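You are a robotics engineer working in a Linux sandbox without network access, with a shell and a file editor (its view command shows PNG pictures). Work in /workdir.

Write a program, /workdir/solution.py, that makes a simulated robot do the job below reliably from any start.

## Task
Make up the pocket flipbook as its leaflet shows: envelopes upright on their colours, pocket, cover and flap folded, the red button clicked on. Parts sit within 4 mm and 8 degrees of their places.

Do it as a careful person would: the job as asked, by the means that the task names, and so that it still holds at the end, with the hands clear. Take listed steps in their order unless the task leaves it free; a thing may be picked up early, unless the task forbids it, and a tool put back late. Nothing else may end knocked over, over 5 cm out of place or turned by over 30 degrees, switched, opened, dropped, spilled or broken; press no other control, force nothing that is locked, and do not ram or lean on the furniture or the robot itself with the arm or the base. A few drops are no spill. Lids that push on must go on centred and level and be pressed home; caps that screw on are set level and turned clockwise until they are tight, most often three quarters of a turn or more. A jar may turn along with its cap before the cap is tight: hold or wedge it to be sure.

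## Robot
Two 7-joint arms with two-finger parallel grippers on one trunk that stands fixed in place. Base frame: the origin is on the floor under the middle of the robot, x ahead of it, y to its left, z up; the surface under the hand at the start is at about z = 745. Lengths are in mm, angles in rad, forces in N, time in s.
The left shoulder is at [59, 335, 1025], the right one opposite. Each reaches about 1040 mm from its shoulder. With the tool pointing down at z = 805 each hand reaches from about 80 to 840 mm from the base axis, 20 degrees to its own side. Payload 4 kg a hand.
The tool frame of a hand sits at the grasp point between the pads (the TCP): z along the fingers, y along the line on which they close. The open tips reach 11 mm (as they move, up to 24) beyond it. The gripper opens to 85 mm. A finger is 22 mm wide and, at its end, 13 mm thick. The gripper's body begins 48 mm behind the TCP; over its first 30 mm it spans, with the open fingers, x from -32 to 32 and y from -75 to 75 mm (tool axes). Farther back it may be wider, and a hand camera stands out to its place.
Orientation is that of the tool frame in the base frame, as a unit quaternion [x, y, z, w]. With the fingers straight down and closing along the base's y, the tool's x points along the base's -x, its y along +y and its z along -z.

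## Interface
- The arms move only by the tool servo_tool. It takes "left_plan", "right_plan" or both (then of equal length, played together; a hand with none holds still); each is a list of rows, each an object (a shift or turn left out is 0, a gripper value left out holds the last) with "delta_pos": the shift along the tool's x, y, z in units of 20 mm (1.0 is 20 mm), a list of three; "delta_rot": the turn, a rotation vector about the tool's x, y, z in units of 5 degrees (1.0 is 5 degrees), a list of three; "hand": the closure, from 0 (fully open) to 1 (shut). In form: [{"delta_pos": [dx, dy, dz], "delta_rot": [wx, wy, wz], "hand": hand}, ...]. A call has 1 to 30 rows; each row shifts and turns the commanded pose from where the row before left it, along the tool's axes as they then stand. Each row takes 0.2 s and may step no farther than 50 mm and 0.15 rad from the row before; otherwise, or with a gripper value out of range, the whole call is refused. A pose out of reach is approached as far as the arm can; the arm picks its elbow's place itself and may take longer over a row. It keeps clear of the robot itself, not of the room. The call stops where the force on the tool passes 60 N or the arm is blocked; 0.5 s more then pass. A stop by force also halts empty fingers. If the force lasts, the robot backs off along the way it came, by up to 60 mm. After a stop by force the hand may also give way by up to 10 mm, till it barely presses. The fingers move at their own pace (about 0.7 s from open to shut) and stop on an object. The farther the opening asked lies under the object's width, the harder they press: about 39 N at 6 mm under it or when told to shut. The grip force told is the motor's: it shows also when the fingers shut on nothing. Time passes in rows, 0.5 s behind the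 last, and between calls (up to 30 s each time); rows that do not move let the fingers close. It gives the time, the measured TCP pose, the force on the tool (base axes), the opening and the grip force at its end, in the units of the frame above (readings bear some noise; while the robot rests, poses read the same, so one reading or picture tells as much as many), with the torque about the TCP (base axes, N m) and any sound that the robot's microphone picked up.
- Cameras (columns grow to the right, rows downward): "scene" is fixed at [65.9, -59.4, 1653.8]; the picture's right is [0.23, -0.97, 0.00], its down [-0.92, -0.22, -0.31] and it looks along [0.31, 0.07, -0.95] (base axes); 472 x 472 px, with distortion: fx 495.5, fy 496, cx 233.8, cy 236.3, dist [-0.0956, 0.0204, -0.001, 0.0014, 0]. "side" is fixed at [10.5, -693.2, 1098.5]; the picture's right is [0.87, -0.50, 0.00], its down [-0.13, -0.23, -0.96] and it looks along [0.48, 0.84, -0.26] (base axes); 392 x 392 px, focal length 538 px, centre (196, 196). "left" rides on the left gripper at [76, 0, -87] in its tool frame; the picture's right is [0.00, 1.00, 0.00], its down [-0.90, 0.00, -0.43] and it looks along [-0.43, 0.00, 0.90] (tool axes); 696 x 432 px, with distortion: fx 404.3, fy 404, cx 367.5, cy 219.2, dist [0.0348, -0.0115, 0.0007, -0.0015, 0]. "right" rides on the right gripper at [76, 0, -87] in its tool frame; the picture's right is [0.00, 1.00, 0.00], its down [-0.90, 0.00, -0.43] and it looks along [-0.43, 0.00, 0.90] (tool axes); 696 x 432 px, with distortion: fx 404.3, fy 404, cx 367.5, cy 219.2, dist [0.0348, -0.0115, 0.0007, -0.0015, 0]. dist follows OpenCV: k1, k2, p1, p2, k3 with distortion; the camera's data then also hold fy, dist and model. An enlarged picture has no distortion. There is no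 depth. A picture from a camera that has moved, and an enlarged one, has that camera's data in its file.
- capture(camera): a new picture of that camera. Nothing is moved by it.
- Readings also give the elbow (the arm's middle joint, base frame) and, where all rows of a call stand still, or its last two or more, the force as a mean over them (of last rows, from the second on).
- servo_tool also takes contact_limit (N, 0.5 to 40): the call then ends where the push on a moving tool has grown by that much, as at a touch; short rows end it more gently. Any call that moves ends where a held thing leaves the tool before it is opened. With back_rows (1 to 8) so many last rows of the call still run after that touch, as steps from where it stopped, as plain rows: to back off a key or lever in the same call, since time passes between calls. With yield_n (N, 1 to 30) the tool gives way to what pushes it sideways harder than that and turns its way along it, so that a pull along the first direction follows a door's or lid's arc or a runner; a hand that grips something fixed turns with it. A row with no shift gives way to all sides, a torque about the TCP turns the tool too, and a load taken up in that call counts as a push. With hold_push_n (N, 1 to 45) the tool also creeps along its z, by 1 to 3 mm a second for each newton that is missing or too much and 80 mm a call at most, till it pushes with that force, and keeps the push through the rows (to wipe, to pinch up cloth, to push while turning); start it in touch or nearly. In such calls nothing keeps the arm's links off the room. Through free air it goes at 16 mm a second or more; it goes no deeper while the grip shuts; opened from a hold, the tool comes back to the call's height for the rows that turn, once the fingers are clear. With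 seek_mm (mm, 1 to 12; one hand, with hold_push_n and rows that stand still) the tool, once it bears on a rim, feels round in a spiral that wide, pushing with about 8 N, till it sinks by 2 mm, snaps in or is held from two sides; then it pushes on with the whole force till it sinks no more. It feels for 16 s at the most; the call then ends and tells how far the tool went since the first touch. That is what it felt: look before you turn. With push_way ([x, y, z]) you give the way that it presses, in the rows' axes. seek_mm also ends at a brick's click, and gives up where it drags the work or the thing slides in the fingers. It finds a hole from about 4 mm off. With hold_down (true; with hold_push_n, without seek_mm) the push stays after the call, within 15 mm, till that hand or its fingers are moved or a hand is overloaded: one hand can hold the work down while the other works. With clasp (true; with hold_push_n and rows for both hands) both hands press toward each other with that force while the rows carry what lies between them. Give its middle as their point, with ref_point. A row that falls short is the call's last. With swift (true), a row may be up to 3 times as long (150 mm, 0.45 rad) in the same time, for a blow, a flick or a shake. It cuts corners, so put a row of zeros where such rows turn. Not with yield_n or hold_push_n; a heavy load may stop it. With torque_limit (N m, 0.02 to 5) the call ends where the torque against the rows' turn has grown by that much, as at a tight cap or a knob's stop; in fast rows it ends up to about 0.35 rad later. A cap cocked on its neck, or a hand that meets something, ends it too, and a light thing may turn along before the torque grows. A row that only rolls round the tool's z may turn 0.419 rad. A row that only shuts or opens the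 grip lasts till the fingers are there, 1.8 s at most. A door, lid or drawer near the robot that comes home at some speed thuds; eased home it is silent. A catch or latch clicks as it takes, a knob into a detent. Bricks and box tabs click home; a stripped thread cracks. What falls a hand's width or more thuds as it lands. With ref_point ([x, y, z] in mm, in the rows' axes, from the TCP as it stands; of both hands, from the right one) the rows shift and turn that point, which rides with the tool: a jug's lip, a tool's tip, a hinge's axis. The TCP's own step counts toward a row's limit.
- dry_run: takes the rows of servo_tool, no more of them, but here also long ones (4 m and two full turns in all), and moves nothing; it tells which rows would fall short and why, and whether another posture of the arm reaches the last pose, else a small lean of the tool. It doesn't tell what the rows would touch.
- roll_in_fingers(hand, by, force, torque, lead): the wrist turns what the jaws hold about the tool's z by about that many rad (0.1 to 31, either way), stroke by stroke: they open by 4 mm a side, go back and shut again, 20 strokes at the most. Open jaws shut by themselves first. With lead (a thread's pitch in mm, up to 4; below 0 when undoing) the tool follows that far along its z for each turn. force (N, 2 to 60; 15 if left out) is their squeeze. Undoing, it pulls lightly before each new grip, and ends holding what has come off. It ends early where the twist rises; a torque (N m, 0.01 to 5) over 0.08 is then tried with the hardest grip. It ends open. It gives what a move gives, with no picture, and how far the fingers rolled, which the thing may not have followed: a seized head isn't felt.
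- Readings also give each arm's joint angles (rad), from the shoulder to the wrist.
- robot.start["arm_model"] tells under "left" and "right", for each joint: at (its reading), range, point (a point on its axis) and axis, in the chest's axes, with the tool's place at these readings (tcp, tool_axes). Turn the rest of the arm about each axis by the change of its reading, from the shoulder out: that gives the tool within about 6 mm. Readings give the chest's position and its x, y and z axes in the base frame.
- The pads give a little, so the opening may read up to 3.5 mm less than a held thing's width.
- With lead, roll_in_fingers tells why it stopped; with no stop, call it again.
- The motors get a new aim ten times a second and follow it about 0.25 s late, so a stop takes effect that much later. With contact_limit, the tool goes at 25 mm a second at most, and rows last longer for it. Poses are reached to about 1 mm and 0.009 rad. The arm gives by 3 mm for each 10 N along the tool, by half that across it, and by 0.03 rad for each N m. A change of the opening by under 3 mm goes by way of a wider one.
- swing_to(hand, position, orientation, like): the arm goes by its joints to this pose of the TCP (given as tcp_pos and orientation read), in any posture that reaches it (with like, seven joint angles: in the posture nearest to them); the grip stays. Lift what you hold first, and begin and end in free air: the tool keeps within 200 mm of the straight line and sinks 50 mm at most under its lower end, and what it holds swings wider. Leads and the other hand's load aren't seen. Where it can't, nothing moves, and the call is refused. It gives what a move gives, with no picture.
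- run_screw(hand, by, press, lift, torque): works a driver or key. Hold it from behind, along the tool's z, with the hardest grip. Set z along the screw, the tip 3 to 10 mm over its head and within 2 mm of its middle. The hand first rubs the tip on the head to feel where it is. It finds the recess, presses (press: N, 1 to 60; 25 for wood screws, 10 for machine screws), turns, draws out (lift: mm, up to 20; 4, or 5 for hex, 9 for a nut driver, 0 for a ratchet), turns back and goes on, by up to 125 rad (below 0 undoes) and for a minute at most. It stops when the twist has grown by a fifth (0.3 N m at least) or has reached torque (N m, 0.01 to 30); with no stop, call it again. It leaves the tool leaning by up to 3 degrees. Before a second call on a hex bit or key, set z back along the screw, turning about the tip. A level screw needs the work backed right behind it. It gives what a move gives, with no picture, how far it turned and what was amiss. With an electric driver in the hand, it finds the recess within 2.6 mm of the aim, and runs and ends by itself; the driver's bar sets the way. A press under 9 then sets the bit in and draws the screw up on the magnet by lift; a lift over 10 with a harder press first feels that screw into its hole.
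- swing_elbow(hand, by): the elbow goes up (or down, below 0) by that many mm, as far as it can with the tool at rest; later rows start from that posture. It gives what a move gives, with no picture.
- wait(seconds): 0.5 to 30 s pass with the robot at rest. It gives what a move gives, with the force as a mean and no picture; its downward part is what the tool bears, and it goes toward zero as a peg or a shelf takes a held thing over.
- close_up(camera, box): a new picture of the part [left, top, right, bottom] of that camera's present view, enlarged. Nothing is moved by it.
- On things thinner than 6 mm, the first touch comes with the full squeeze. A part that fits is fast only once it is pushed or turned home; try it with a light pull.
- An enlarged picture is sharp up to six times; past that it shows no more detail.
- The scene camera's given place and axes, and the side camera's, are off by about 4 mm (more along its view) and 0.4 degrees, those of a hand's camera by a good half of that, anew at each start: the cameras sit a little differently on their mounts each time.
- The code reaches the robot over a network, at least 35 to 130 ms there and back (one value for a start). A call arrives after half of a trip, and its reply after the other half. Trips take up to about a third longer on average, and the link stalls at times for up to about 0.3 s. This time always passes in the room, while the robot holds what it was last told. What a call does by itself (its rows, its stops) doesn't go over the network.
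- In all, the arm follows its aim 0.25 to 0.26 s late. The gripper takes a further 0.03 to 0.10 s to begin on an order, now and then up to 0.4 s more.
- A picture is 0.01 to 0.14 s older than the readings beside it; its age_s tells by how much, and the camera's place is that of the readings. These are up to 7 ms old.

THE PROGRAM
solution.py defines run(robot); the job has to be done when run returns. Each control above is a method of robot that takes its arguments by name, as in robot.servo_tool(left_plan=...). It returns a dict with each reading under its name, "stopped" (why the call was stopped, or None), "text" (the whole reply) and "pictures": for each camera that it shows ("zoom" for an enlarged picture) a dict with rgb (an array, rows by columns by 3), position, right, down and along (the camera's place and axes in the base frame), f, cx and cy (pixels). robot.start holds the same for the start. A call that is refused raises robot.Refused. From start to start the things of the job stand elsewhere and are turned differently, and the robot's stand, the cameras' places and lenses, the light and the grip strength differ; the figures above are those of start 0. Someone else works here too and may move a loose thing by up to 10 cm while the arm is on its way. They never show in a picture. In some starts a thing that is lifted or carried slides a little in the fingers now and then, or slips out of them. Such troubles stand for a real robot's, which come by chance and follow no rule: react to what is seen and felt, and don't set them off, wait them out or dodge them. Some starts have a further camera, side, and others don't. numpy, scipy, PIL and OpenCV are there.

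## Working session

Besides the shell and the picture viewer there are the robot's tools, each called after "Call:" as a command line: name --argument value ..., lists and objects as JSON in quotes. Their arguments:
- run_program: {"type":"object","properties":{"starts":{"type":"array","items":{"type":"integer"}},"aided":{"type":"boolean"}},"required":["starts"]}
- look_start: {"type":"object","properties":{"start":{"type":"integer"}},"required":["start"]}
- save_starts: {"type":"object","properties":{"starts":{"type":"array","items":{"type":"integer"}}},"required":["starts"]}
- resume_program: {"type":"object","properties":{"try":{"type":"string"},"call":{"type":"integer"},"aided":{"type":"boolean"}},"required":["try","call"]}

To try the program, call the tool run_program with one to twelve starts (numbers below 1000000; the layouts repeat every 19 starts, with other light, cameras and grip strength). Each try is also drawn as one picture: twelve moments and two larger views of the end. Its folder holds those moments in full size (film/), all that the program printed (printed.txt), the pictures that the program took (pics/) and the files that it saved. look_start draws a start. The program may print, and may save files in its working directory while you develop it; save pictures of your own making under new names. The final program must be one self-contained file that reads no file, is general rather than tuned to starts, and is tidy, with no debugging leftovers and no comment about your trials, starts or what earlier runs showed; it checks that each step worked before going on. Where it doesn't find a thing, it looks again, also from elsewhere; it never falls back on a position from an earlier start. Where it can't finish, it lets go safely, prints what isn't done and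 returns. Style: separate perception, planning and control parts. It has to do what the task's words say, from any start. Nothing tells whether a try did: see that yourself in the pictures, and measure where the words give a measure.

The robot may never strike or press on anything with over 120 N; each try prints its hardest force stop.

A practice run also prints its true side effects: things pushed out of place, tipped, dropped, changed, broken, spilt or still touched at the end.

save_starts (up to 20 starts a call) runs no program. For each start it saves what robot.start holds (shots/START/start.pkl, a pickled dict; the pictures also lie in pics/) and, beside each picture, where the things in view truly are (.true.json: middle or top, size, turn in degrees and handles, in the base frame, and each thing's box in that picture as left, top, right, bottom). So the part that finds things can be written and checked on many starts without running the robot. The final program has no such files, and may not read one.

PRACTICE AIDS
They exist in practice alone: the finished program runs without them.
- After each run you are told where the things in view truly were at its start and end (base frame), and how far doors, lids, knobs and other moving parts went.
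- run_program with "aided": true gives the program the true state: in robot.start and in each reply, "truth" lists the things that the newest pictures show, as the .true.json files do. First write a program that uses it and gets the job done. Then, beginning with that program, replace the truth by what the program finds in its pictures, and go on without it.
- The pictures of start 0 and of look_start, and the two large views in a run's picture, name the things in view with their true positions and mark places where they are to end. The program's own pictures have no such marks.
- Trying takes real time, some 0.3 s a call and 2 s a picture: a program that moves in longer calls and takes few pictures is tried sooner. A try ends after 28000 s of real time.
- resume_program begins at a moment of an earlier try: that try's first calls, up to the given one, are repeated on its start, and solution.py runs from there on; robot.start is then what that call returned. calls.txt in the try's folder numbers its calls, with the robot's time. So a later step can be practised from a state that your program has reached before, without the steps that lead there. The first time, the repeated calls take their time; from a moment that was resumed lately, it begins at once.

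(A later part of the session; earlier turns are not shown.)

```bash
cd /workdir && cat src/a_geom.py src/b_view.py
```

```text
"""Makes up the pocket flipbook: envelopes, pocket, cover, flap and button.

The parts of this file: geometry and dimensions, perception, planning, control, and the job's steps.
Lengths are in mm, angles in degrees (joints in rad), forces in N.
"""
from contextlib import suppress
from functools import lru_cache, partial
from itertools import product

import cv2
import numpy as np
from scipy.optimize import least_squares
from scipy.spatial import ConvexHull, cKDTree
from scipy.spatial.transform import Rotation

# ======================================================================== geometry and dimensions

U, V, UP = np.eye(3)
TABLE = 745.0

FULL_OPEN = 85.5
PAD = 6.35

ENVELOPE = (62.0, 44.0)
ENVELOPE_THICK = 3.0
SNOWFLAKE = np.array([0.0, 9.0, ENVELOPE_THICK])
REST_TOP = 13.0
CARD_TOP = 1.2
PIN = np.array([19.0, 0.0, 18.7])
PIN_BALL = 0.8
BUTTON_RADIUS, BUTTON_HEIGHT, BUTTON_SEAT = 8.6, 12.0, 12.6
BUTTON_PROFILE = [(0, 0), (0, 9.3), (0.8, 10.6), (2.5, 11.5), (5, 12)]
LEAFLET_WIDTH, LEAFLET_HEIGHT, LEAFLET_LEAN, LEAFLET_DOUBT = 420.0, 265.0, 32.0, 3.0


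class Failed(Exception):
    """A step could not be done."""


def turn(axis, degrees):
    axis = np.asarray(axis, float)
    return Rotation.from_rotvec(axis / np.linalg.norm(axis) * np.radians(degrees)).as_matrix()


def angle_between(axes, other):
    return Rotation.from_matrix(axes.T @ other).magnitude()


def heading(degrees):
    a = np.radians(degrees)
    return np.array([np.cos(a), np.sin(a), 0.0])


def wrap(degrees):
    return (degrees + 180.0) % 360.0 - 180.0


def unit(vectors):
    return vectors / np.linalg.norm(vectors, axis=-1, keepdims=True)


def cross(a, b):
    """np.cross for two single vectors, and much quicker."""
    return np.array([a[1] * b[2] - a[2] * b[1], a[2] * b[0] - a[0] * b[2], a[0] * b[1] - a[1] * b[0]])


class Frame:
    """A frame on the table, level unless a normal is given: u to the thing's right, v toward its top, z up."""

    def __init__(self, x, y, yaw, height=0.0, normal=UP):
        self.origin = np.array([x, y, TABLE + height], float)
        self.yaw, self.height, self.normal = float(wrap(yaw)), height, normal
        self.u = unit(cross(heading(yaw + 90), normal))
        self.v = cross(normal, self.u)
        self.rot = np.column_stack([self.u, self.v, normal])

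    def at(self, points):
        return self.origin + np.asarray(points, float) @ self.rot.T

    def local(self, points):
        return (np.asarray(points, float) - self.origin) @ self.rot

    def pose(self, pose):
        """A tool pose (position, axes) given in this frame, in the base frame."""
        return self.at(pose[0]), self.rot @ pose[1]

    def local_pose(self, pose):
        return self.local(pose[0]), self.rot.T @ pose[1]

    def moved(self, u, v, yaw=0.0, height=None):
        return Frame(*self.at([u, v, 0])[:2], self.yaw + yaw, self.height if height is None else height)

    def offset(self, other):
        """How far another frame lies from this one, and by how much it is turned."""
        return np.linalg.norm((other.origin - self.origin)[:2]), abs(wrap(other.yaw - self.yaw))


class Fold:
    """A panel that hangs on the book's back by a narrow strip, with a score on either side of the strip."""

    def __init__(self, azimuth, hinge, strip, length):
        self.azimuth, self.hinge, self.strip, self.length = azimuth, hinge, strip, length
        self.out = heading(azimuth)

    def along(self, angle):
        """The direction from the hinge to the edge of a panel that is lifted by this angle."""
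        return self.out * np.cos(np.radians(angle)) + UP * np.sin(np.radians(angle))

    def point(self, strip_angle, angle, reach, side, face=-0.5):
        """A point `reach` up the panel, `side` along its hinge and `face` off its middle toward the inside."""
        root = self.out * self.hinge + self.strip * self.along(strip_angle) + 0.5 * UP
        return root + reach * self.along(angle) + face * self.along(angle + 90) + side * np.abs(np.cross(UP, self.out))

    def arc(self, start, end, count, radius=None):
        """The shifts of the panel's edge, or of another radius, as it is lifted in so many steps between two angles."""
        points = (radius or self.length) * np.array([self.along(angle) for angle in np.linspace(start, end, count + 1)])
        return points[1:] - points[0]


CIRCLE = np.array([heading(angle) for angle in range(0, 360, 8)])
POCKET = Fold(-90, 60.0, 4.7, 36.0)
COVER = Fold(180, 43.0, 8.7, 83.0)
FLAP = Fold(0, 43.0, 10.8, 36.0)
POCKET_ANGLE, FLAP_ANGLE = 20.0, 22.0
COLOURS = ("red", "cream", "blue", "green")
LABELS = {**{colour: colour + " envelope" for colour in COLOURS}, "button": "button"}
HANDS = ("left", "right")


def slot(colour, cover_angle):
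    """The middle of a colour's frame in the open book."""
    side = 31.0 if colour in ("red", "blue") else -31.0
    if colour in ("blue", "cream"):
        return np.array([0.0, side, CARD_TOP])
    return COVER.point(0, cover_angle, 41.5, side, CARD_TOP - 0.5)


def corners(width, depth):
    return np.array([[-1, -1, 0], [1, -1, 0], [1, 1, 0], [-1, 1, 0]]) * [width / 2, depth / 2, 0]


def sheet(width, depth, height):
    """Points all over a level rectangle."""
    u, v = np.meshgrid(*(np.linspace(-size / 2, size / 2, int(size / 1.5)) for size in (width, depth)))
    return np.column_stack([u.ravel(), v.ravel(), np.full(u.size, height)])


def open_book_top():
    """Points all over the open book, in its frame, with the cover down as it is under a finger."""
    x, y = (axis.reshape(-1, 1) for axis in np.meshgrid(np.linspace(0, 1, 25), np.linspace(-1, 1, 60)))
    return np.vstack([sheet(188, 120, CARD_TOP) - 40.5 * U, FLAP.point(0, FLAP_ANGLE, FLAP.length * x, 45 * y, 0.7),
                      POCKET.point(0, POCKET_ANGLE, POCKET.length * x, 27.5 * x + (39 - 29.5 * x) * y, 0.7),
                      PIN * U + 5 * CIRCLE + 8.5 * UP, PIN + 1.9 * CIRCLE])


def resting_plane(envelope, ground):
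    """The plane (normal, offset) in which an envelope comes to rest, if let down on the table and these points."""
    under = np.all(np.abs(envelope.local(ground)[:, :2]) < np.array(ENVELOPE) / 2, 1)
    foot = envelope.at(corners(*ENVELOPE)) * [1, 1, 0] + TABLE * UP
    planes = ConvexHull(np.vstack([ground[under], foot, foot - 5 * UP])).equations
    planes = planes[planes[:, 2] > 0.5]
    plane = planes[((planes[:, :2] @ envelope.origin[:2] + planes[:, 3]) / planes[:, 2]).argmax()]
    return plane[:3], -plane[3]


# ======================================================================== perception

class View:
    """A picture with its camera's place and lens; `correction` shifts and tilts it, in the axes of its `mount`."""

    def __init__(self, picture, mount, correction):
        self.rgb = np.asarray(picture["rgb"], np.float32)
        self.mount = mount
        shift, spin = self.corrected(correction)
        self.position = np.array(picture["position"], float) + shift
        self.axes = spin @ np.column_stack([picture["right"], picture["down"], picture["along"]])
        self.focal = np.array([picture["f"], picture.get("fy", picture["f"])])
        self.centre = np.array([picture["cx"], picture["cy"]])
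        self.dist = picture.get("dist", (0, 0, 0, 0, 0))
        self.size = np.array(self.rgb.shape[1::-1])
        self.free = np.ones(self.rgb.shape[:2], np.float32)

    def corrected(self, correction):
        """A correction as a shift and a turn in the base frame."""
        tilt = self.mount[:, :2] @ np.radians(correction[3:])
        return self.mount @ correction[:3], Rotation.from_rotvec(tilt).as_matrix()

    def project(self, points):
        """Pixels (counted from the picture's corner) of points in the base frame."""
        seen = (points - self.position) @ self.axes
        x, y = (np.clip(seen[..., k] / np.maximum(seen[..., 2], 1.0), -1.3, 1.3) for k in (0, 1))
        k1, k2, p1, p2, k3 = self.dist
        r2 = x * x + y * y
        gain = 1 + r2 * (k1 + r2 * (k2 + r2 * k3))
        return self.centre + self.focal * np.stack([x * gain + 2 * p1 * x * y + p2 * (r2 + 2 * x * x),
                                                    y * gain + p1 * (r2 + 2 * y * y) + 2 * p2 * x * y], -1)

    def scale(self, points):
        """Pixels per mm at these points."""
        return self.focal[0] / np.maximum((points - self.position) @ self.axes[:, 2], 1.0)

    def hide(self, points, radius):
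        """Mark what lies behind small balls at these points as not seen."""
        points = points[(points - self.position) @ self.axes[:, 2] > 30]
        for pixel, scale in zip(self.project(points), self.scale(points)):
            cv2.circle(self.free, (int(pixel[0]), int(pixel[1])), int(radius * scale) + 1, 0, -1)

    def sample(self, points, spacing=0.0):
        """The tones (see `tones`) at a grid of points that far apart, and where they can be seen."""
        grid = (self.project(points) - 0.5).astype(np.float32)
        blur = 0.4 * spacing * self.scale(points.mean((0, 1)))
        image = cv2.GaussianBlur(self.rgb, (0, 0), blur) if blur > 0.5 else self.rgb
        colours, free = (cv2.remap(i, grid, None, cv2.INTER_LINEAR) for i in (image, self.free))
        return tones(colours), free > 0.99


def tones(rgb):
    """Red against green, blue against green, and brightness, all on log scales: shade changes only the last."""
    red, green, blue = np.moveaxis(np.log(rgb + 10), -1, 0)
    return red - green, blue - green, green


def ramp(value, low, high):
    return np.clip((value - low) / (high - low), 0, 1)


def box(u, v, width, depth):
    return lambda x, y: (np.abs(x - u) <= width / 2) & (np.abs(y - v) <= depth / 2)


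def rim(u, v, width, depth, broad):
    """A band of this breadth round a box."""
    inner, outer = box(u, v, width, depth), box(u, v, width + 2 * broad, depth + 2 * broad)
    return lambda x, y: outer(x, y) & ~inner(x, y)


def ring(inner, outer):
    return lambda x, y: (np.hypot(x, y) >= inner) & (np.hypot(x, y) <= outer)


class Overhead:
    """A square of a level plane, redrawn from a view as seen from straight above."""

    def __init__(self, view, middle, height, span, cell):
        self.view, self.height, self.cell = view, height, cell
        ticks = np.arange(-span, span + cell / 2, cell)
        x, y = np.meshgrid(middle[0] + ticks, middle[1] + ticks, indexing="ij")
        self.points = np.stack([x, y, np.full_like(x, TABLE + height)], -1)
        (self.red, self.blue, self.light), self.seen = view.sample(self.points, cell)

    def tint(self, name):
        """How surely each cell shows this colour, from 0 to 1."""
        red, blue = self.red, self.blue
        if name == "red":
            share = cv2.morphologyEx(ramp(red, 0.45, 0.7), cv2.MORPH_CLOSE, np.ones((int(8 / self.cell) | 1,) * 2))
        elif name == "blue":
            share = ramp(-red, 0.05, 0.2) * ramp(blue, -0.1, 0.0)
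        elif name == "green":
            share = ramp(-red, 0.12, 0.3) * ramp(-blue, 0.02, 0.1)
        elif name == "dark":
            share = ramp(-self.light, -4.3, -3.9) * ramp(blue - red, -0.3, -0.15)
        else:
            wood = self.seen & (np.abs(red - 0.19) < 0.1) & (np.abs(blue + 0.36) < 0.12)
            level = np.median((blue - red)[wood]) if wood.any() else -0.52
            share = ramp(blue - red - level, 0.1, 0.22) * ramp(red, -0.2, -0.1) * ramp(self.light, 4.2, 4.6)
        return (share * self.seen).astype(np.float32)

    def within(self, frame, shape):
        """The cells of a shape in a frame that are seen."""
        return shape(*np.moveaxis(frame.local(self.points), -1, 0)[:2]) & self.seen

    def distance(self, point):
        return np.linalg.norm((self.points - point)[..., :2], axis=-1)

    def match(self, pattern, size, yaws, handicap=0.0):
        """The frame in which a pattern of (colour, weight, shape) fits best, and its score: 1 for a perfect fit."""
        ticks = np.arange(-np.ceil(size / self.cell), np.ceil(size / self.cell) + 1) * self.cell
        x, y = np.meshgrid(ticks, ticks, indexing="ij")
        tints = {name: self.tint(name) for name, _, _ in pattern}
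        best, best_score = None, -np.inf
        for yaw in yaws:
            cos, sin, _ = heading(yaw)
            kernels = {name: np.zeros_like(x, np.float32) for name in tints}
            for name, weight, shape in pattern:
                inside = shape(x * cos + y * sin, y * cos - x * sin)
                kernels[name] += weight * inside / inside.sum()
            scores = sum(cv2.filter2D(tints[name], -1, kernels[name], borderType=cv2.BORDER_CONSTANT)
                         for name in tints)
            scores = cv2.GaussianBlur(scores, (0, 0), 0.7) - handicap
            peak = np.unravel_index(scores.argmax(), scores.shape)
            if scores[peak] > best_score:
                best, best_score = Frame(*self.points[peak][:2], yaw), scores[peak]
        return best, float(best_score)

    def behind(self, leaflet):
        """The cells that are hidden by the leaflet, whose pictures look like the things."""
        if leaflet is None:
            return False
        eye, cells = leaflet.local(self.view.position), leaflet.local(self.points)
        face = heading(LEAFLET_LEAN) @ [V, -UP, U]
        share = (-eye @ face) / np.maximum((cells - eye) @ face, 1e-6)
        hit = eye + share[..., None] * (cells - eye)
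        return (share < 1) & (np.abs(hit[..., 0]) < LEAFLET_WIDTH / 2 + 10) & (hit[..., 2] < LEAFLET_HEIGHT + 20)


def book_pattern(bare):
    pattern = []
    for colour in ("red", "blue", "green"):
        u, v, _ = slot(colour, 5)
        pattern += [(colour, 1 / 3, rim(u, v, 51, 34, 6)), (colour, -1 / 3, rim(u, v, 71, 53, 6))]
        if bare:
            pattern.append((colour, -1 / 3, box(u, v, 40, 24)))
    return pattern


def envelope_pattern(colour):
    return [(colour, 1, box(0, 0, 59, 41)), (colour, -1, rim(0, 0, 66, 48, 7))]


BUTTON_PATTERN = [("red", 1, ring(0, 7.5)), ("red", -2, ring(15, 22))]
LEAFLET_PATTERN = [("pale", 1, box(0, 8, 410, 12)), ("pale", -1, box(0, -6, 410, 8)),
                   ("pale", -0.15, box(-230, 5, 20, 10)), ("pale", -0.15, box(230, 5, 20, 10))]
```

```bash
cd /workdir && cat src/b_w_fit.py src/f_find.py
```

```text
def paleness(red, blue, light):
    return blue - np.abs(red) + 0.2 * light


EDGE_TONES = {"red": lambda red, blue, light: red, "blue": lambda red, blue, light: blue - red,
              "green": lambda red, blue, light: -red, "cream": paleness}


def edges(corners):
    """Points along the sides of a polygon that runs anticlockwise, and the level directions out of it."""
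    points, outward = [], []
    for start, end in zip(corners, np.roll(corners, -1, 0)):
        share = np.linspace(0.08, 0.92, int(np.linalg.norm(end - start) / 3))[:, None]
        points.append(start + share * (end - start))
        outward.append(np.tile(unit(np.cross(end - start, UP)), (len(share), 1)))
    return np.vstack(points), np.vstack(outward)


def silhouette(frame, outline, profile, eye):
    """The outline of a low solid as an eye sees it. Its profile lists (inset, height) from the foot up."""
    points, outward = frame.at(outline[0]), outline[1] @ frame.rot.T
    slant = np.sum((points - eye) * outward, 1) / (eye[2] - frame.origin[2])
    inset, height = np.array(profile, float).T
    edge = (slant[:, None] * height - inset).argmax(1)
    return points - inset[edge, None] * outward + height[edge, None] * UP, outward


def trace(view, points, outward, tone, reach):
    """Where, within `reach` of each point, the tone falls most steeply going outward; and if that is to be trusted."""
    steps = np.arange(-reach - 1, reach + 1.01, 0.2)
    along = np.cross(UP, outward)
    lines = points[:, None] + steps[:, None] * outward[:, None]
    samples = [view.sample(lines + shift * along[:, None]) for shift in (-1, 0, 1)]
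    level = np.mean([tone(*values) for values, _ in samples], 0).astype(np.float32)
    fall = -np.gradient(cv2.GaussianBlur(level, (9, 1), 1.6), 0.2, axis=1)
    peak = 5 + fall[:, 5:-5].argmax(1)
    before, top, after = (fall[np.arange(len(peak)), peak + k] for k in (-1, 0, 1))
    found = steps[peak] + 0.1 * np.clip((after - before) / np.maximum(2 * top - before - after, 1e-6), -1, 1)
    seen = np.all([free for _, free in samples], (0, 2))
    return points + found[:, None] * outward, seen, seen & (top > 0.03)


def fit_outline(views, shape, tone, guess, spread):
    """Fit shape(values, view) -> (points, outward) to the edges in the views.

    `spread` tells how far each value may lie from its guess. Gives the values and the share of the outline that fits.
    """
    guess = values = np.array(guess, float)
    for reach in (5.0, 2.5, 1.2):
        targets, normals, seen = [], [], 0
        for view in views:
            points, outward = shape(values, view)
            found, visible, good = trace(view, points, outward, tone, reach)
            along = np.cross(UP, outward[good])
            pixels = view.project(found[good])
            across = unit(view.project(found[good] + along) - pixels)[:, ::-1] * [1, -1]
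            targets.append((view, good, pixels, across / view.scale(found[good])[:, None]))
            normals.append(outward[good, :2])
            seen += max(visible.sum(), 0.4 * len(points))

        def misfit(trial):
            return np.concatenate([np.sum((view.project(shape(trial, view)[0][good]) - pixels) * across, 1)
                                   for view, good, pixels, across in targets])

        values = least_squares(lambda trial: np.r_[misfit(trial), 0.3 * (trial - guess) / spread], values,
                               loss="soft_l1" if reach > 4 else "cauchy", f_scale=0.3, max_nfev=25).x
    fitting = np.vstack(normals)[np.abs(misfit(values)) < 0.6]
    pinned = np.linalg.eigvalsh(fitting.T @ fitting)[0] > 5
    return values, pinned * len(fitting) / seen


BACK_OUTLINE = edges(corners(2 * COVER.hinge, 2 * POCKET.hinge))
COVER_OUTLINE = edges(corners(COVER.length, 2 * POCKET.hinge))
ENVELOPE_OUTLINE = edges(corners(*ENVELOPE))


def open_book_shape(values, view):
    """The white back and cover of the open book at (x, y, yaw, cover's angle) and, if given, a camera's error."""
    book, angle = Frame(*values[:3]), values[3]
    reach, side, _ = ([COVER.length / 2, 0, 0] + COVER_OUTLINE[0] * [-1, 1, 1]).T
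    cover = COVER.point(0, angle, reach[:, None], side[:, None], 0.5)
    points = book.at(np.vstack([BACK_OUTLINE[0] + UP, cover]))
    if len(values) > 4:
        shift, spin = view.corrected(values[4:])
        points = view.position + (points - view.position - shift) @ spin
    return points, np.vstack([BACK_OUTLINE[1], COVER_OUTLINE[1]]) @ book.rot.T


def envelope_shape(values, view):
    return silhouette(Frame(*values), ENVELOPE_OUTLINE, [(0, 0), (0, ENVELOPE_THICK)], view.position)


def button_shape(values, view):
    frame = Frame(values[0], values[1], 0, values[2])
    return silhouette(frame, (BUTTON_RADIUS * CIRCLE, CIRCLE), BUTTON_PROFILE, view.position)


def find_snowflake(view, colour, middle, reach):
    """The middle of the six-armed snowflake on an envelope of this colour, level with a point and near it; or None."""
    def mean(image, weights):
        return cv2.filter2D(image.astype(np.float32), -1, weights / np.count_nonzero(weights))

    over = Overhead(view, middle, middle[2] - TABLE, reach + 13, 0.5)
    x, y = np.meshgrid(*[np.arange(-24, 25) * over.cell] * 2)
    arms, around, disc = (ring(*radii)(x, y) for radii in ((3.5, 8), (9.3, 12), (0, 12)))
    level = cv2.GaussianBlur(over.red, (0, 0), 0.7)
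    sixfold = np.hypot(*(mean(level, arms * wave(6 * np.arctan2(y, x))) for wave in (np.cos, np.sin)))
    scores = sixfold / np.sqrt(np.abs(mean(level ** 2, disc) - mean(level, disc) ** 2) + 0.02 ** 2)
    paper = 1 - sum(map(over.tint, ("red", "blue", "green"))) if colour == "cream" else over.tint(colour)
    scores[(over.distance(middle) > reach) | (mean(paper * over.seen, around) < 0.4)] = 0
    peak = np.unravel_index(scores.argmax(), scores.shape)
    return over.points[peak] if scores[peak] > 0.3 else None


def find_pin(view, near, reach):
    """The tip of the brass pin near a point, or None. The view has to slant, so that the tip stands out."""
    over = Overhead(view, near, PIN[2] - PIN_BALL, reach + 18, 0.15)
    brass = (cv2.GaussianBlur(over.blue, (0, 0), 1.0) < -0.58) & (over.red < 0.7) & over.seen
    brass = cv2.morphologyEx(brass.astype(np.uint8), cv2.MORPH_CLOSE, np.ones((7, 7)))
    count, labels, stats, _ = cv2.connectedComponentsWithStats(cv2.morphologyEx(brass, cv2.MORPH_OPEN, np.ones((3, 3))))
    sight = unit(near - view.position)
    away = unit(sight * [1, 1, 0])
    tips = []
    for label in range(1, count):
        if 25 < stats[label, cv2.CC_STAT_AREA] * over.cell ** 2 < 300:
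            points = over.points[labels == label]
            ahead = points @ away
            tip = points[ahead > ahead.max() - 1.2].mean(0)
            tips.append(tip + away * (ahead.max() - tip @ away + PIN_BALL / sight[2]))
    tips = [tip for tip in tips if np.linalg.norm((tip - near)[:2]) < reach]
    return min(tips, key=lambda tip: np.linalg.norm(tip - near), default=None)


def spot_book(view, near, span, bare=False):
    """The open book, roughly, by its coloured frames; or None."""
    yaws = range(-165, -14, 5)
    book, score = Overhead(view, near, 4, span, 3).match(book_pattern(bare), 150, yaws)
    return book if score > 0.3 else None


def spot_leaflet(view, book):
    """The middle of the leaflet's foot behind the book, or None."""
    over = Overhead(view, book.at([0, 170, 0]), 0, 420, 3)
    u, v, _ = np.moveaxis(book.local(over.points), -1, 0)
    leaflet, score = over.match(LEAFLET_PATTERN, 245, book.yaw + np.arange(-46, 47, 2),
                                (np.abs(u) > 260) | (v < 55) | (v > 320))
    return leaflet if score > 0.4 else None


def spot(name, view, near, span, leaflet, not_at=()):
    """An envelope or the button, roughly, and rather near a point than far from it; or None."""
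    button = name == "button"
    over = Overhead(view, near, BUTTON_HEIGHT / 2 if button else REST_TOP, span, 2 if button else 2.5)
    handicap = over.behind(leaflet) + 0.0008 * np.maximum(over.distance(near) - 200, 0)
    handicap += sum(over.distance(frame.origin) < 40 for frame in not_at)
    frame, score = (over.match(BUTTON_PATTERN, 22, [0], handicap) if button else
                    over.match(envelope_pattern(name), 55, range(-180, 0, 6), handicap))
    return frame if score > (0.45 if button else 0.55) else None


def measure_book(view, guess, cover_angle):
    """The open book and its cover's angle from its white outline, or None."""
    starts = [(guess, cover_angle)]
    if rough := spot_book(view, guess.origin, 250):
        starts += [(rough, angle) for angle in (4, 16, 30)]
    starts += [(guess.moved(0, v), cover_angle) for v in (-6, 6)]
    best, best_share = None, 0.6
    for book, angle in starts:
        values, share = fit_outline([view], open_book_shape, paleness, [*book.origin[:2], book.yaw, angle],
                                    [10, 10, 5, 4])
        if share > best_share + 0.01:
            best, best_share = (Frame(*values[:3]), values[3]), share
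    return best


def shows_pocket_folded(view, book):
    """Whether the pocket's greenish outside lies over the cream envelope."""
    over = Overhead(view, book.origin, 6, 70, 1)
    pocket, paper = (over.red[over.within(book, box(u, v, 36, 8))] for u, v in ((0, -53), (-10, 0)))
    return min(len(pocket), len(paper)) > 30 and np.median(pocket) < np.median(paper) - 0.04


def shows_book_shut(view, book):
    """Whether the dark cover lies on the book, and the pale flap on the cover."""
    over = Overhead(view, book.origin, 10, 80, 1)
    cover, flap = (over.tint("dark")[over.within(book, part)] for part in (box(-25, 0, 24, 100), box(30, 0, 18, 50)))
    return min(len(cover), len(flap)) > 30 and cover.mean() > 0.5 and flap.mean() < 0.3


def measure_camera(views, guess):
    """The book and a hand camera's correction, from views of the book with the hand turned differently; or None."""
    values, share = fit_outline(views, open_book_shape, paleness, [*guess.origin[:2], guess.yaw, 6] + [0] * 5,
                                [20, 20, 10, 3, 4, 4, 4, 0.3, 0.3])
    return (Frame(*values[:3]), values[4:]) if share > 0.8 and np.abs(values[4:]).max() < 10 else None


def along_sight(view, frame, height):
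    """A frame moved along the line of sight to the height at which the thing is known to lie."""
    sight = frame.origin - view.position
    return Frame(*(frame.origin + sight * (height - frame.height) / sight[2])[:2], frame.yaw, height)


def measure_envelope(view, colour, guess):
    """The underside of an envelope that lies level on its rest or on the table, with v toward its snowflake; or None."""
    values, share = fit_outline([view], envelope_shape, EDGE_TONES[colour],
                                [*guess.origin[:2], guess.yaw, REST_TOP - ENVELOPE_THICK], [20, 20, 10, 10])
    if share < 0.55 or not -12 < values[3] < REST_TOP + 8:
        return None
    frame = along_sight(view, Frame(*values), REST_TOP if values[3] > 5 else 0.0)
    for candidate in (frame, frame.moved(0, 0, 180)):
        if find_snowflake(view, colour, candidate.at(SNOWFLAKE), 3) is not None:
            return candidate
    return None


def outline_contrast(view, envelope):
    """How much of an envelope's outline shows as an edge of any kind, less the share of edges inside it."""
    points, outward = ENVELOPE_OUTLINE
    lines = points[:, None] + np.arange(-7, 1.5, 2)[:, None] * outward[:, None] + ENVELOPE_THICK * UP
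    values, seen = view.sample(envelope.at(lines))
    jumps = np.linalg.norm(np.diff(values, axis=2), axis=0)
    jumps = jumps / (jumps + 0.1) * seen.all(1, keepdims=True)
    return jumps[:, -1].mean() - jumps[:, :-1].mean()


def measure_fallen(view, colour, near, ground):
    """The underside of an envelope that may lie aslant on other things, from its snowflake and outline; or None."""
    def lying(yaw, normal, offset):
        sight = snowflake - view.position
        top = snowflake + sight * (offset + ENVELOPE_THICK - normal @ snowflake) / (normal @ sight)
        x, y, z = top - Frame(0, 0, yaw, 0, normal).rot @ SNOWFLAKE
        return Frame(x, y, yaw, z - TABLE, normal)

    def settled(yaw, height, shift, sag):
        under = ground - sag * (ground[:, 2:] - TABLE) * UP
        return lying(yaw, *resting_plane(lying(yaw, UP, TABLE + height).moved(*shift), under))

    snowflake = find_snowflake(view, colour, np.r_[near[:2], TABLE + 7], 90)
    if snowflake is None:
        return None
    ground = ground[np.linalg.norm(ground - snowflake, axis=1) < 60]
    doubts = [(3, shift, 0) for shift in ((0, 0), (3, 0), (-3, 0), (0, 3), (0, -3))]
    doubts += [(REST_TOP, (0, 0), 0), (3, (0, 0), 0.5)]
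    contrast = partial(outline_contrast, view)
    yaw = max((settled(yaw, *doubt) for yaw in range(0, 360, 4) for doubt in doubts), key=contrast).yaw
    envelope = max((settled(yaw + turned, *doubt) for turned in range(-3, 4) for doubt in doubts), key=contrast)
    return envelope if contrast(envelope) > 0.12 else None


def measure_button(view, guess, held=False):
    """The middle of the button's foot, or None. A held button's height is taken as known."""
    values, share = fit_outline([view], button_shape, EDGE_TONES["red"], [*guess.origin[:2], guess.height],
                                [20, 20, 0.01 if held else 6])
    if share < (0.5 if held else 0.65) or abs(values[2] - guess.height) > 30:
        return None
    return along_sight(view, Frame(*values[:2], 0, values[2]), guess.height)


class Eyes:
    """Takes pictures, with the cameras' errors taken out and the hands masked."""

    def __init__(self, robot, arms):
        self.robot, self.arms = robot, arms
        self.corrections = {camera: np.zeros(5) for camera in (*arms, "scene")}

    def view(self, camera, around=None, radius=30):
        """A new view; enlarged round a point, if one is given."""
        view = self.wrap(camera, self.robot.capture(camera=camera)["pictures"][camera])
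        if around is not None:
            pixel, half = view.project(around), radius * view.scale(around) * np.array([1.4, 1])
            part = np.clip([pixel - half, pixel + half], 0, view.size).astype(int)
            if np.all(part[1] - part[0] > 20):
                view = self.wrap(camera, self.robot.close_up(camera=camera, box=part.ravel().tolist())["pictures"]["zoom"])
        return view

    def wrap(self, camera, picture):
        if camera not in self.arms:
            return View(picture, np.eye(3), self.corrections[camera])
        view = View(picture, self.arms[camera].rot, self.corrections[camera])
        for arm in self.arms.values():
            view.hide(skin((arm.pos, arm.rot), arm.width), 2.5)
        return view


# ======================================================================== the job's steps

class Finder:
    """Moves the cameras to find the things, and keeps where each was last seen."""

    def __init__(self, robot, body, room):
        self.body, self.room, self.eyes = body, room, Eyes(robot, body.arms)
        self.book, self.cover_angle, self.things, self.lifted = None, 5.0, {}, set()

    def slot(self, colour):
        u, v, z = slot(colour, self.cover_angle)
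        return self.book.moved(u, v, 0, z)

    def ground(self, colour):
        """Points on top of all that an envelope may lie on or beside."""
        others = [self.book.moved(*slot(other, 0)[:2], 0, CARD_TOP) if other in self.lifted else self.things[other]
                  for other in COLOURS if other != colour]
        blocks = self.room.rests + envelope_blocks(others) + button_blocks(self.things["button"])
        return np.vstack([self.book.at(open_book_top())]
                         + [frame.at(sheet(2 * width, 2 * depth, height)) for frame, width, depth, height in blocks])

    def overviews(self, hands):
        """Views of the whole table: the scene camera's, then those of the free hands from high up."""
        arms = [self.body.arms[hand] for hand in hands]
        for arm in arms:
            self.body.park(arm)
        yield self.eyes.view("scene")
        for arm in arms:
            for x in (320, 480):
                self.body.travel(arm, [looking_at([x, 190 * arm.model.outward], 180, 315)], FULL_OPEN)
                yield self.eyes.view(arm.name)
            self.body.park(arm)

    def search_book(self, bare=False):
        for view in self.overviews(self.body.arms):
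            book = spot_book(view, [450, 0], 400, bare)
            if book:
                self.room.leaflet = spot_leaflet(view, book) or self.room.leaflet
                return book
        raise Failed("the book was not found")

    def guesses(self, name, hands):
        """Where a thing may be: where it was, then wherever something like it shows; no place more than twice."""
        tried = [self.things[name]] if self.things[name] else []
        yield from list(tried)
        for view in self.overviews(hands):
            for _ in range(2):
                refuted = [place for place in tried if sum(place.offset(other)[0] < 30 for other in tried) > 1]
                if thing := spot(name, view, self.book.origin, 400, self.room.leaflet, refuted):
                    tried.append(thing)
                    yield thing

    def calibrate(self, arm):
        """Find how a hand's camera sits, by looking at the book with the hand turned and leaning."""
        for turned in (0, 30, -30):
            views = []
            for pose in calibration_poses(arm.model.outward, turned):
                with suppress(Failed):
                    self.body.travel(arm, [self.book.pose(pose)], FULL_OPEN)
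                    views.append(self.eyes.view(arm.name))
            rough = len(views) > 1 and spot_book(views[-1], self.book.origin, 250)
            found = rough and measure_camera(views, rough)
            if found:
                self.book, self.eyes.corrections[arm.name] = found
                return self.body.park(arm)
            self.book = rough or self.search_book()
        raise Failed(f"the {arm.name} camera does not show the book clearly")

    def survey(self):
        """Calibrate the cameras on the book, and find all the things."""
        self.book = self.search_book(bare=True)
        for arm in self.body.arms.values():
            self.calibrate(arm)
        view = self.eyes.view("scene")
        rough = spot_book(view, self.book.origin, 180, bare=True)
        if rough and rough.offset(self.book)[0] < 25:
            self.eyes.corrections["scene"][:3] = self.book.origin - rough.origin
            view.position += self.book.origin - rough.origin
        self.room.leaflet = spot_leaflet(view, self.book) or self.room.leaflet
        for name in LABELS:
            self.things[name] = spot(name, view, self.book.origin, 400, self.room.leaflet)
        for name in LABELS:
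            self.find(name)
        self.room.furnish(self.book, [self.things[colour] for colour in COLOURS], self.things["button"])

    def see_book(self, view):
        """Measure the open book in a view; True if it shows."""
        found = measure_book(view, self.book, self.cover_angle)
        if found:
            self.book, self.cover_angle = found
        return bool(found)

    def see(self, name, view):
        """Measure an envelope or the button in a view, where it was or else near by; True if it shows."""
        def measure(guess):
            if name == "button":
                return measure_button(view, Frame(*guess.origin[:2], 0))
            if name in self.lifted:
                self.see_book(view)
                return measure_fallen(view, name, guess.origin, self.ground(name))
            return measure_envelope(view, name, guess)

        found = measure(self.things[name])
        if not found and (rough := spot(name, view, self.things[name].origin, 180, self.room.leaflet)):
            found = measure(rough)
        self.things[name] = found or self.things[name]
        return bool(found)

    def still_there(self, name, view):
        """Whether a view from close by shows the thing where it was measured."""
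        thing = self.things[name]
        if name == "button":
            found = measure_button(view, thing)
            return bool(found) and found.offset(thing)[0] < 4
        found = find_snowflake(view, name, thing.at(SNOWFLAKE), 8)
        return found is not None and np.linalg.norm(found - thing.at(SNOWFLAKE)) < 4

    def view_of(self, point, hands, attempt=0):
        """A view from above a point, by the hand that gets there best; from another side at each attempt."""
        holder = self.body.beside(self.body.arms[hands[0]]) if len(hands) == 1 else None
        hand, pose = self.body.planner.look(point, hands, (180, 225, 135, 270, 90)[attempt % 5], holder)
        self.body.travel(self.body.make_way(hand, hands), [pose], FULL_OPEN)
        return self.eyes.view(hand)

    def views_of_book(self, hands):
        return (self.view_of(self.book.at([-30, 0, 0]), hands, attempt) for attempt in range(3))

    def find_book(self):
        if not any(map(self.see_book, self.views_of_book(HANDS))):
            self.book = self.search_book()
            if not any(map(self.see_book, self.views_of_book(HANDS))):
                raise Failed("the book does not show clearly")

    def find(self, name, hands=HANDS):
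        for attempt, guess in enumerate(self.guesses(name, hands)):
            self.things[name] = guess
            if self.see(name, self.view_of(guess.origin, hands, attempt)):
                return
        raise Failed(f"the {LABELS[name]} was not found")
```

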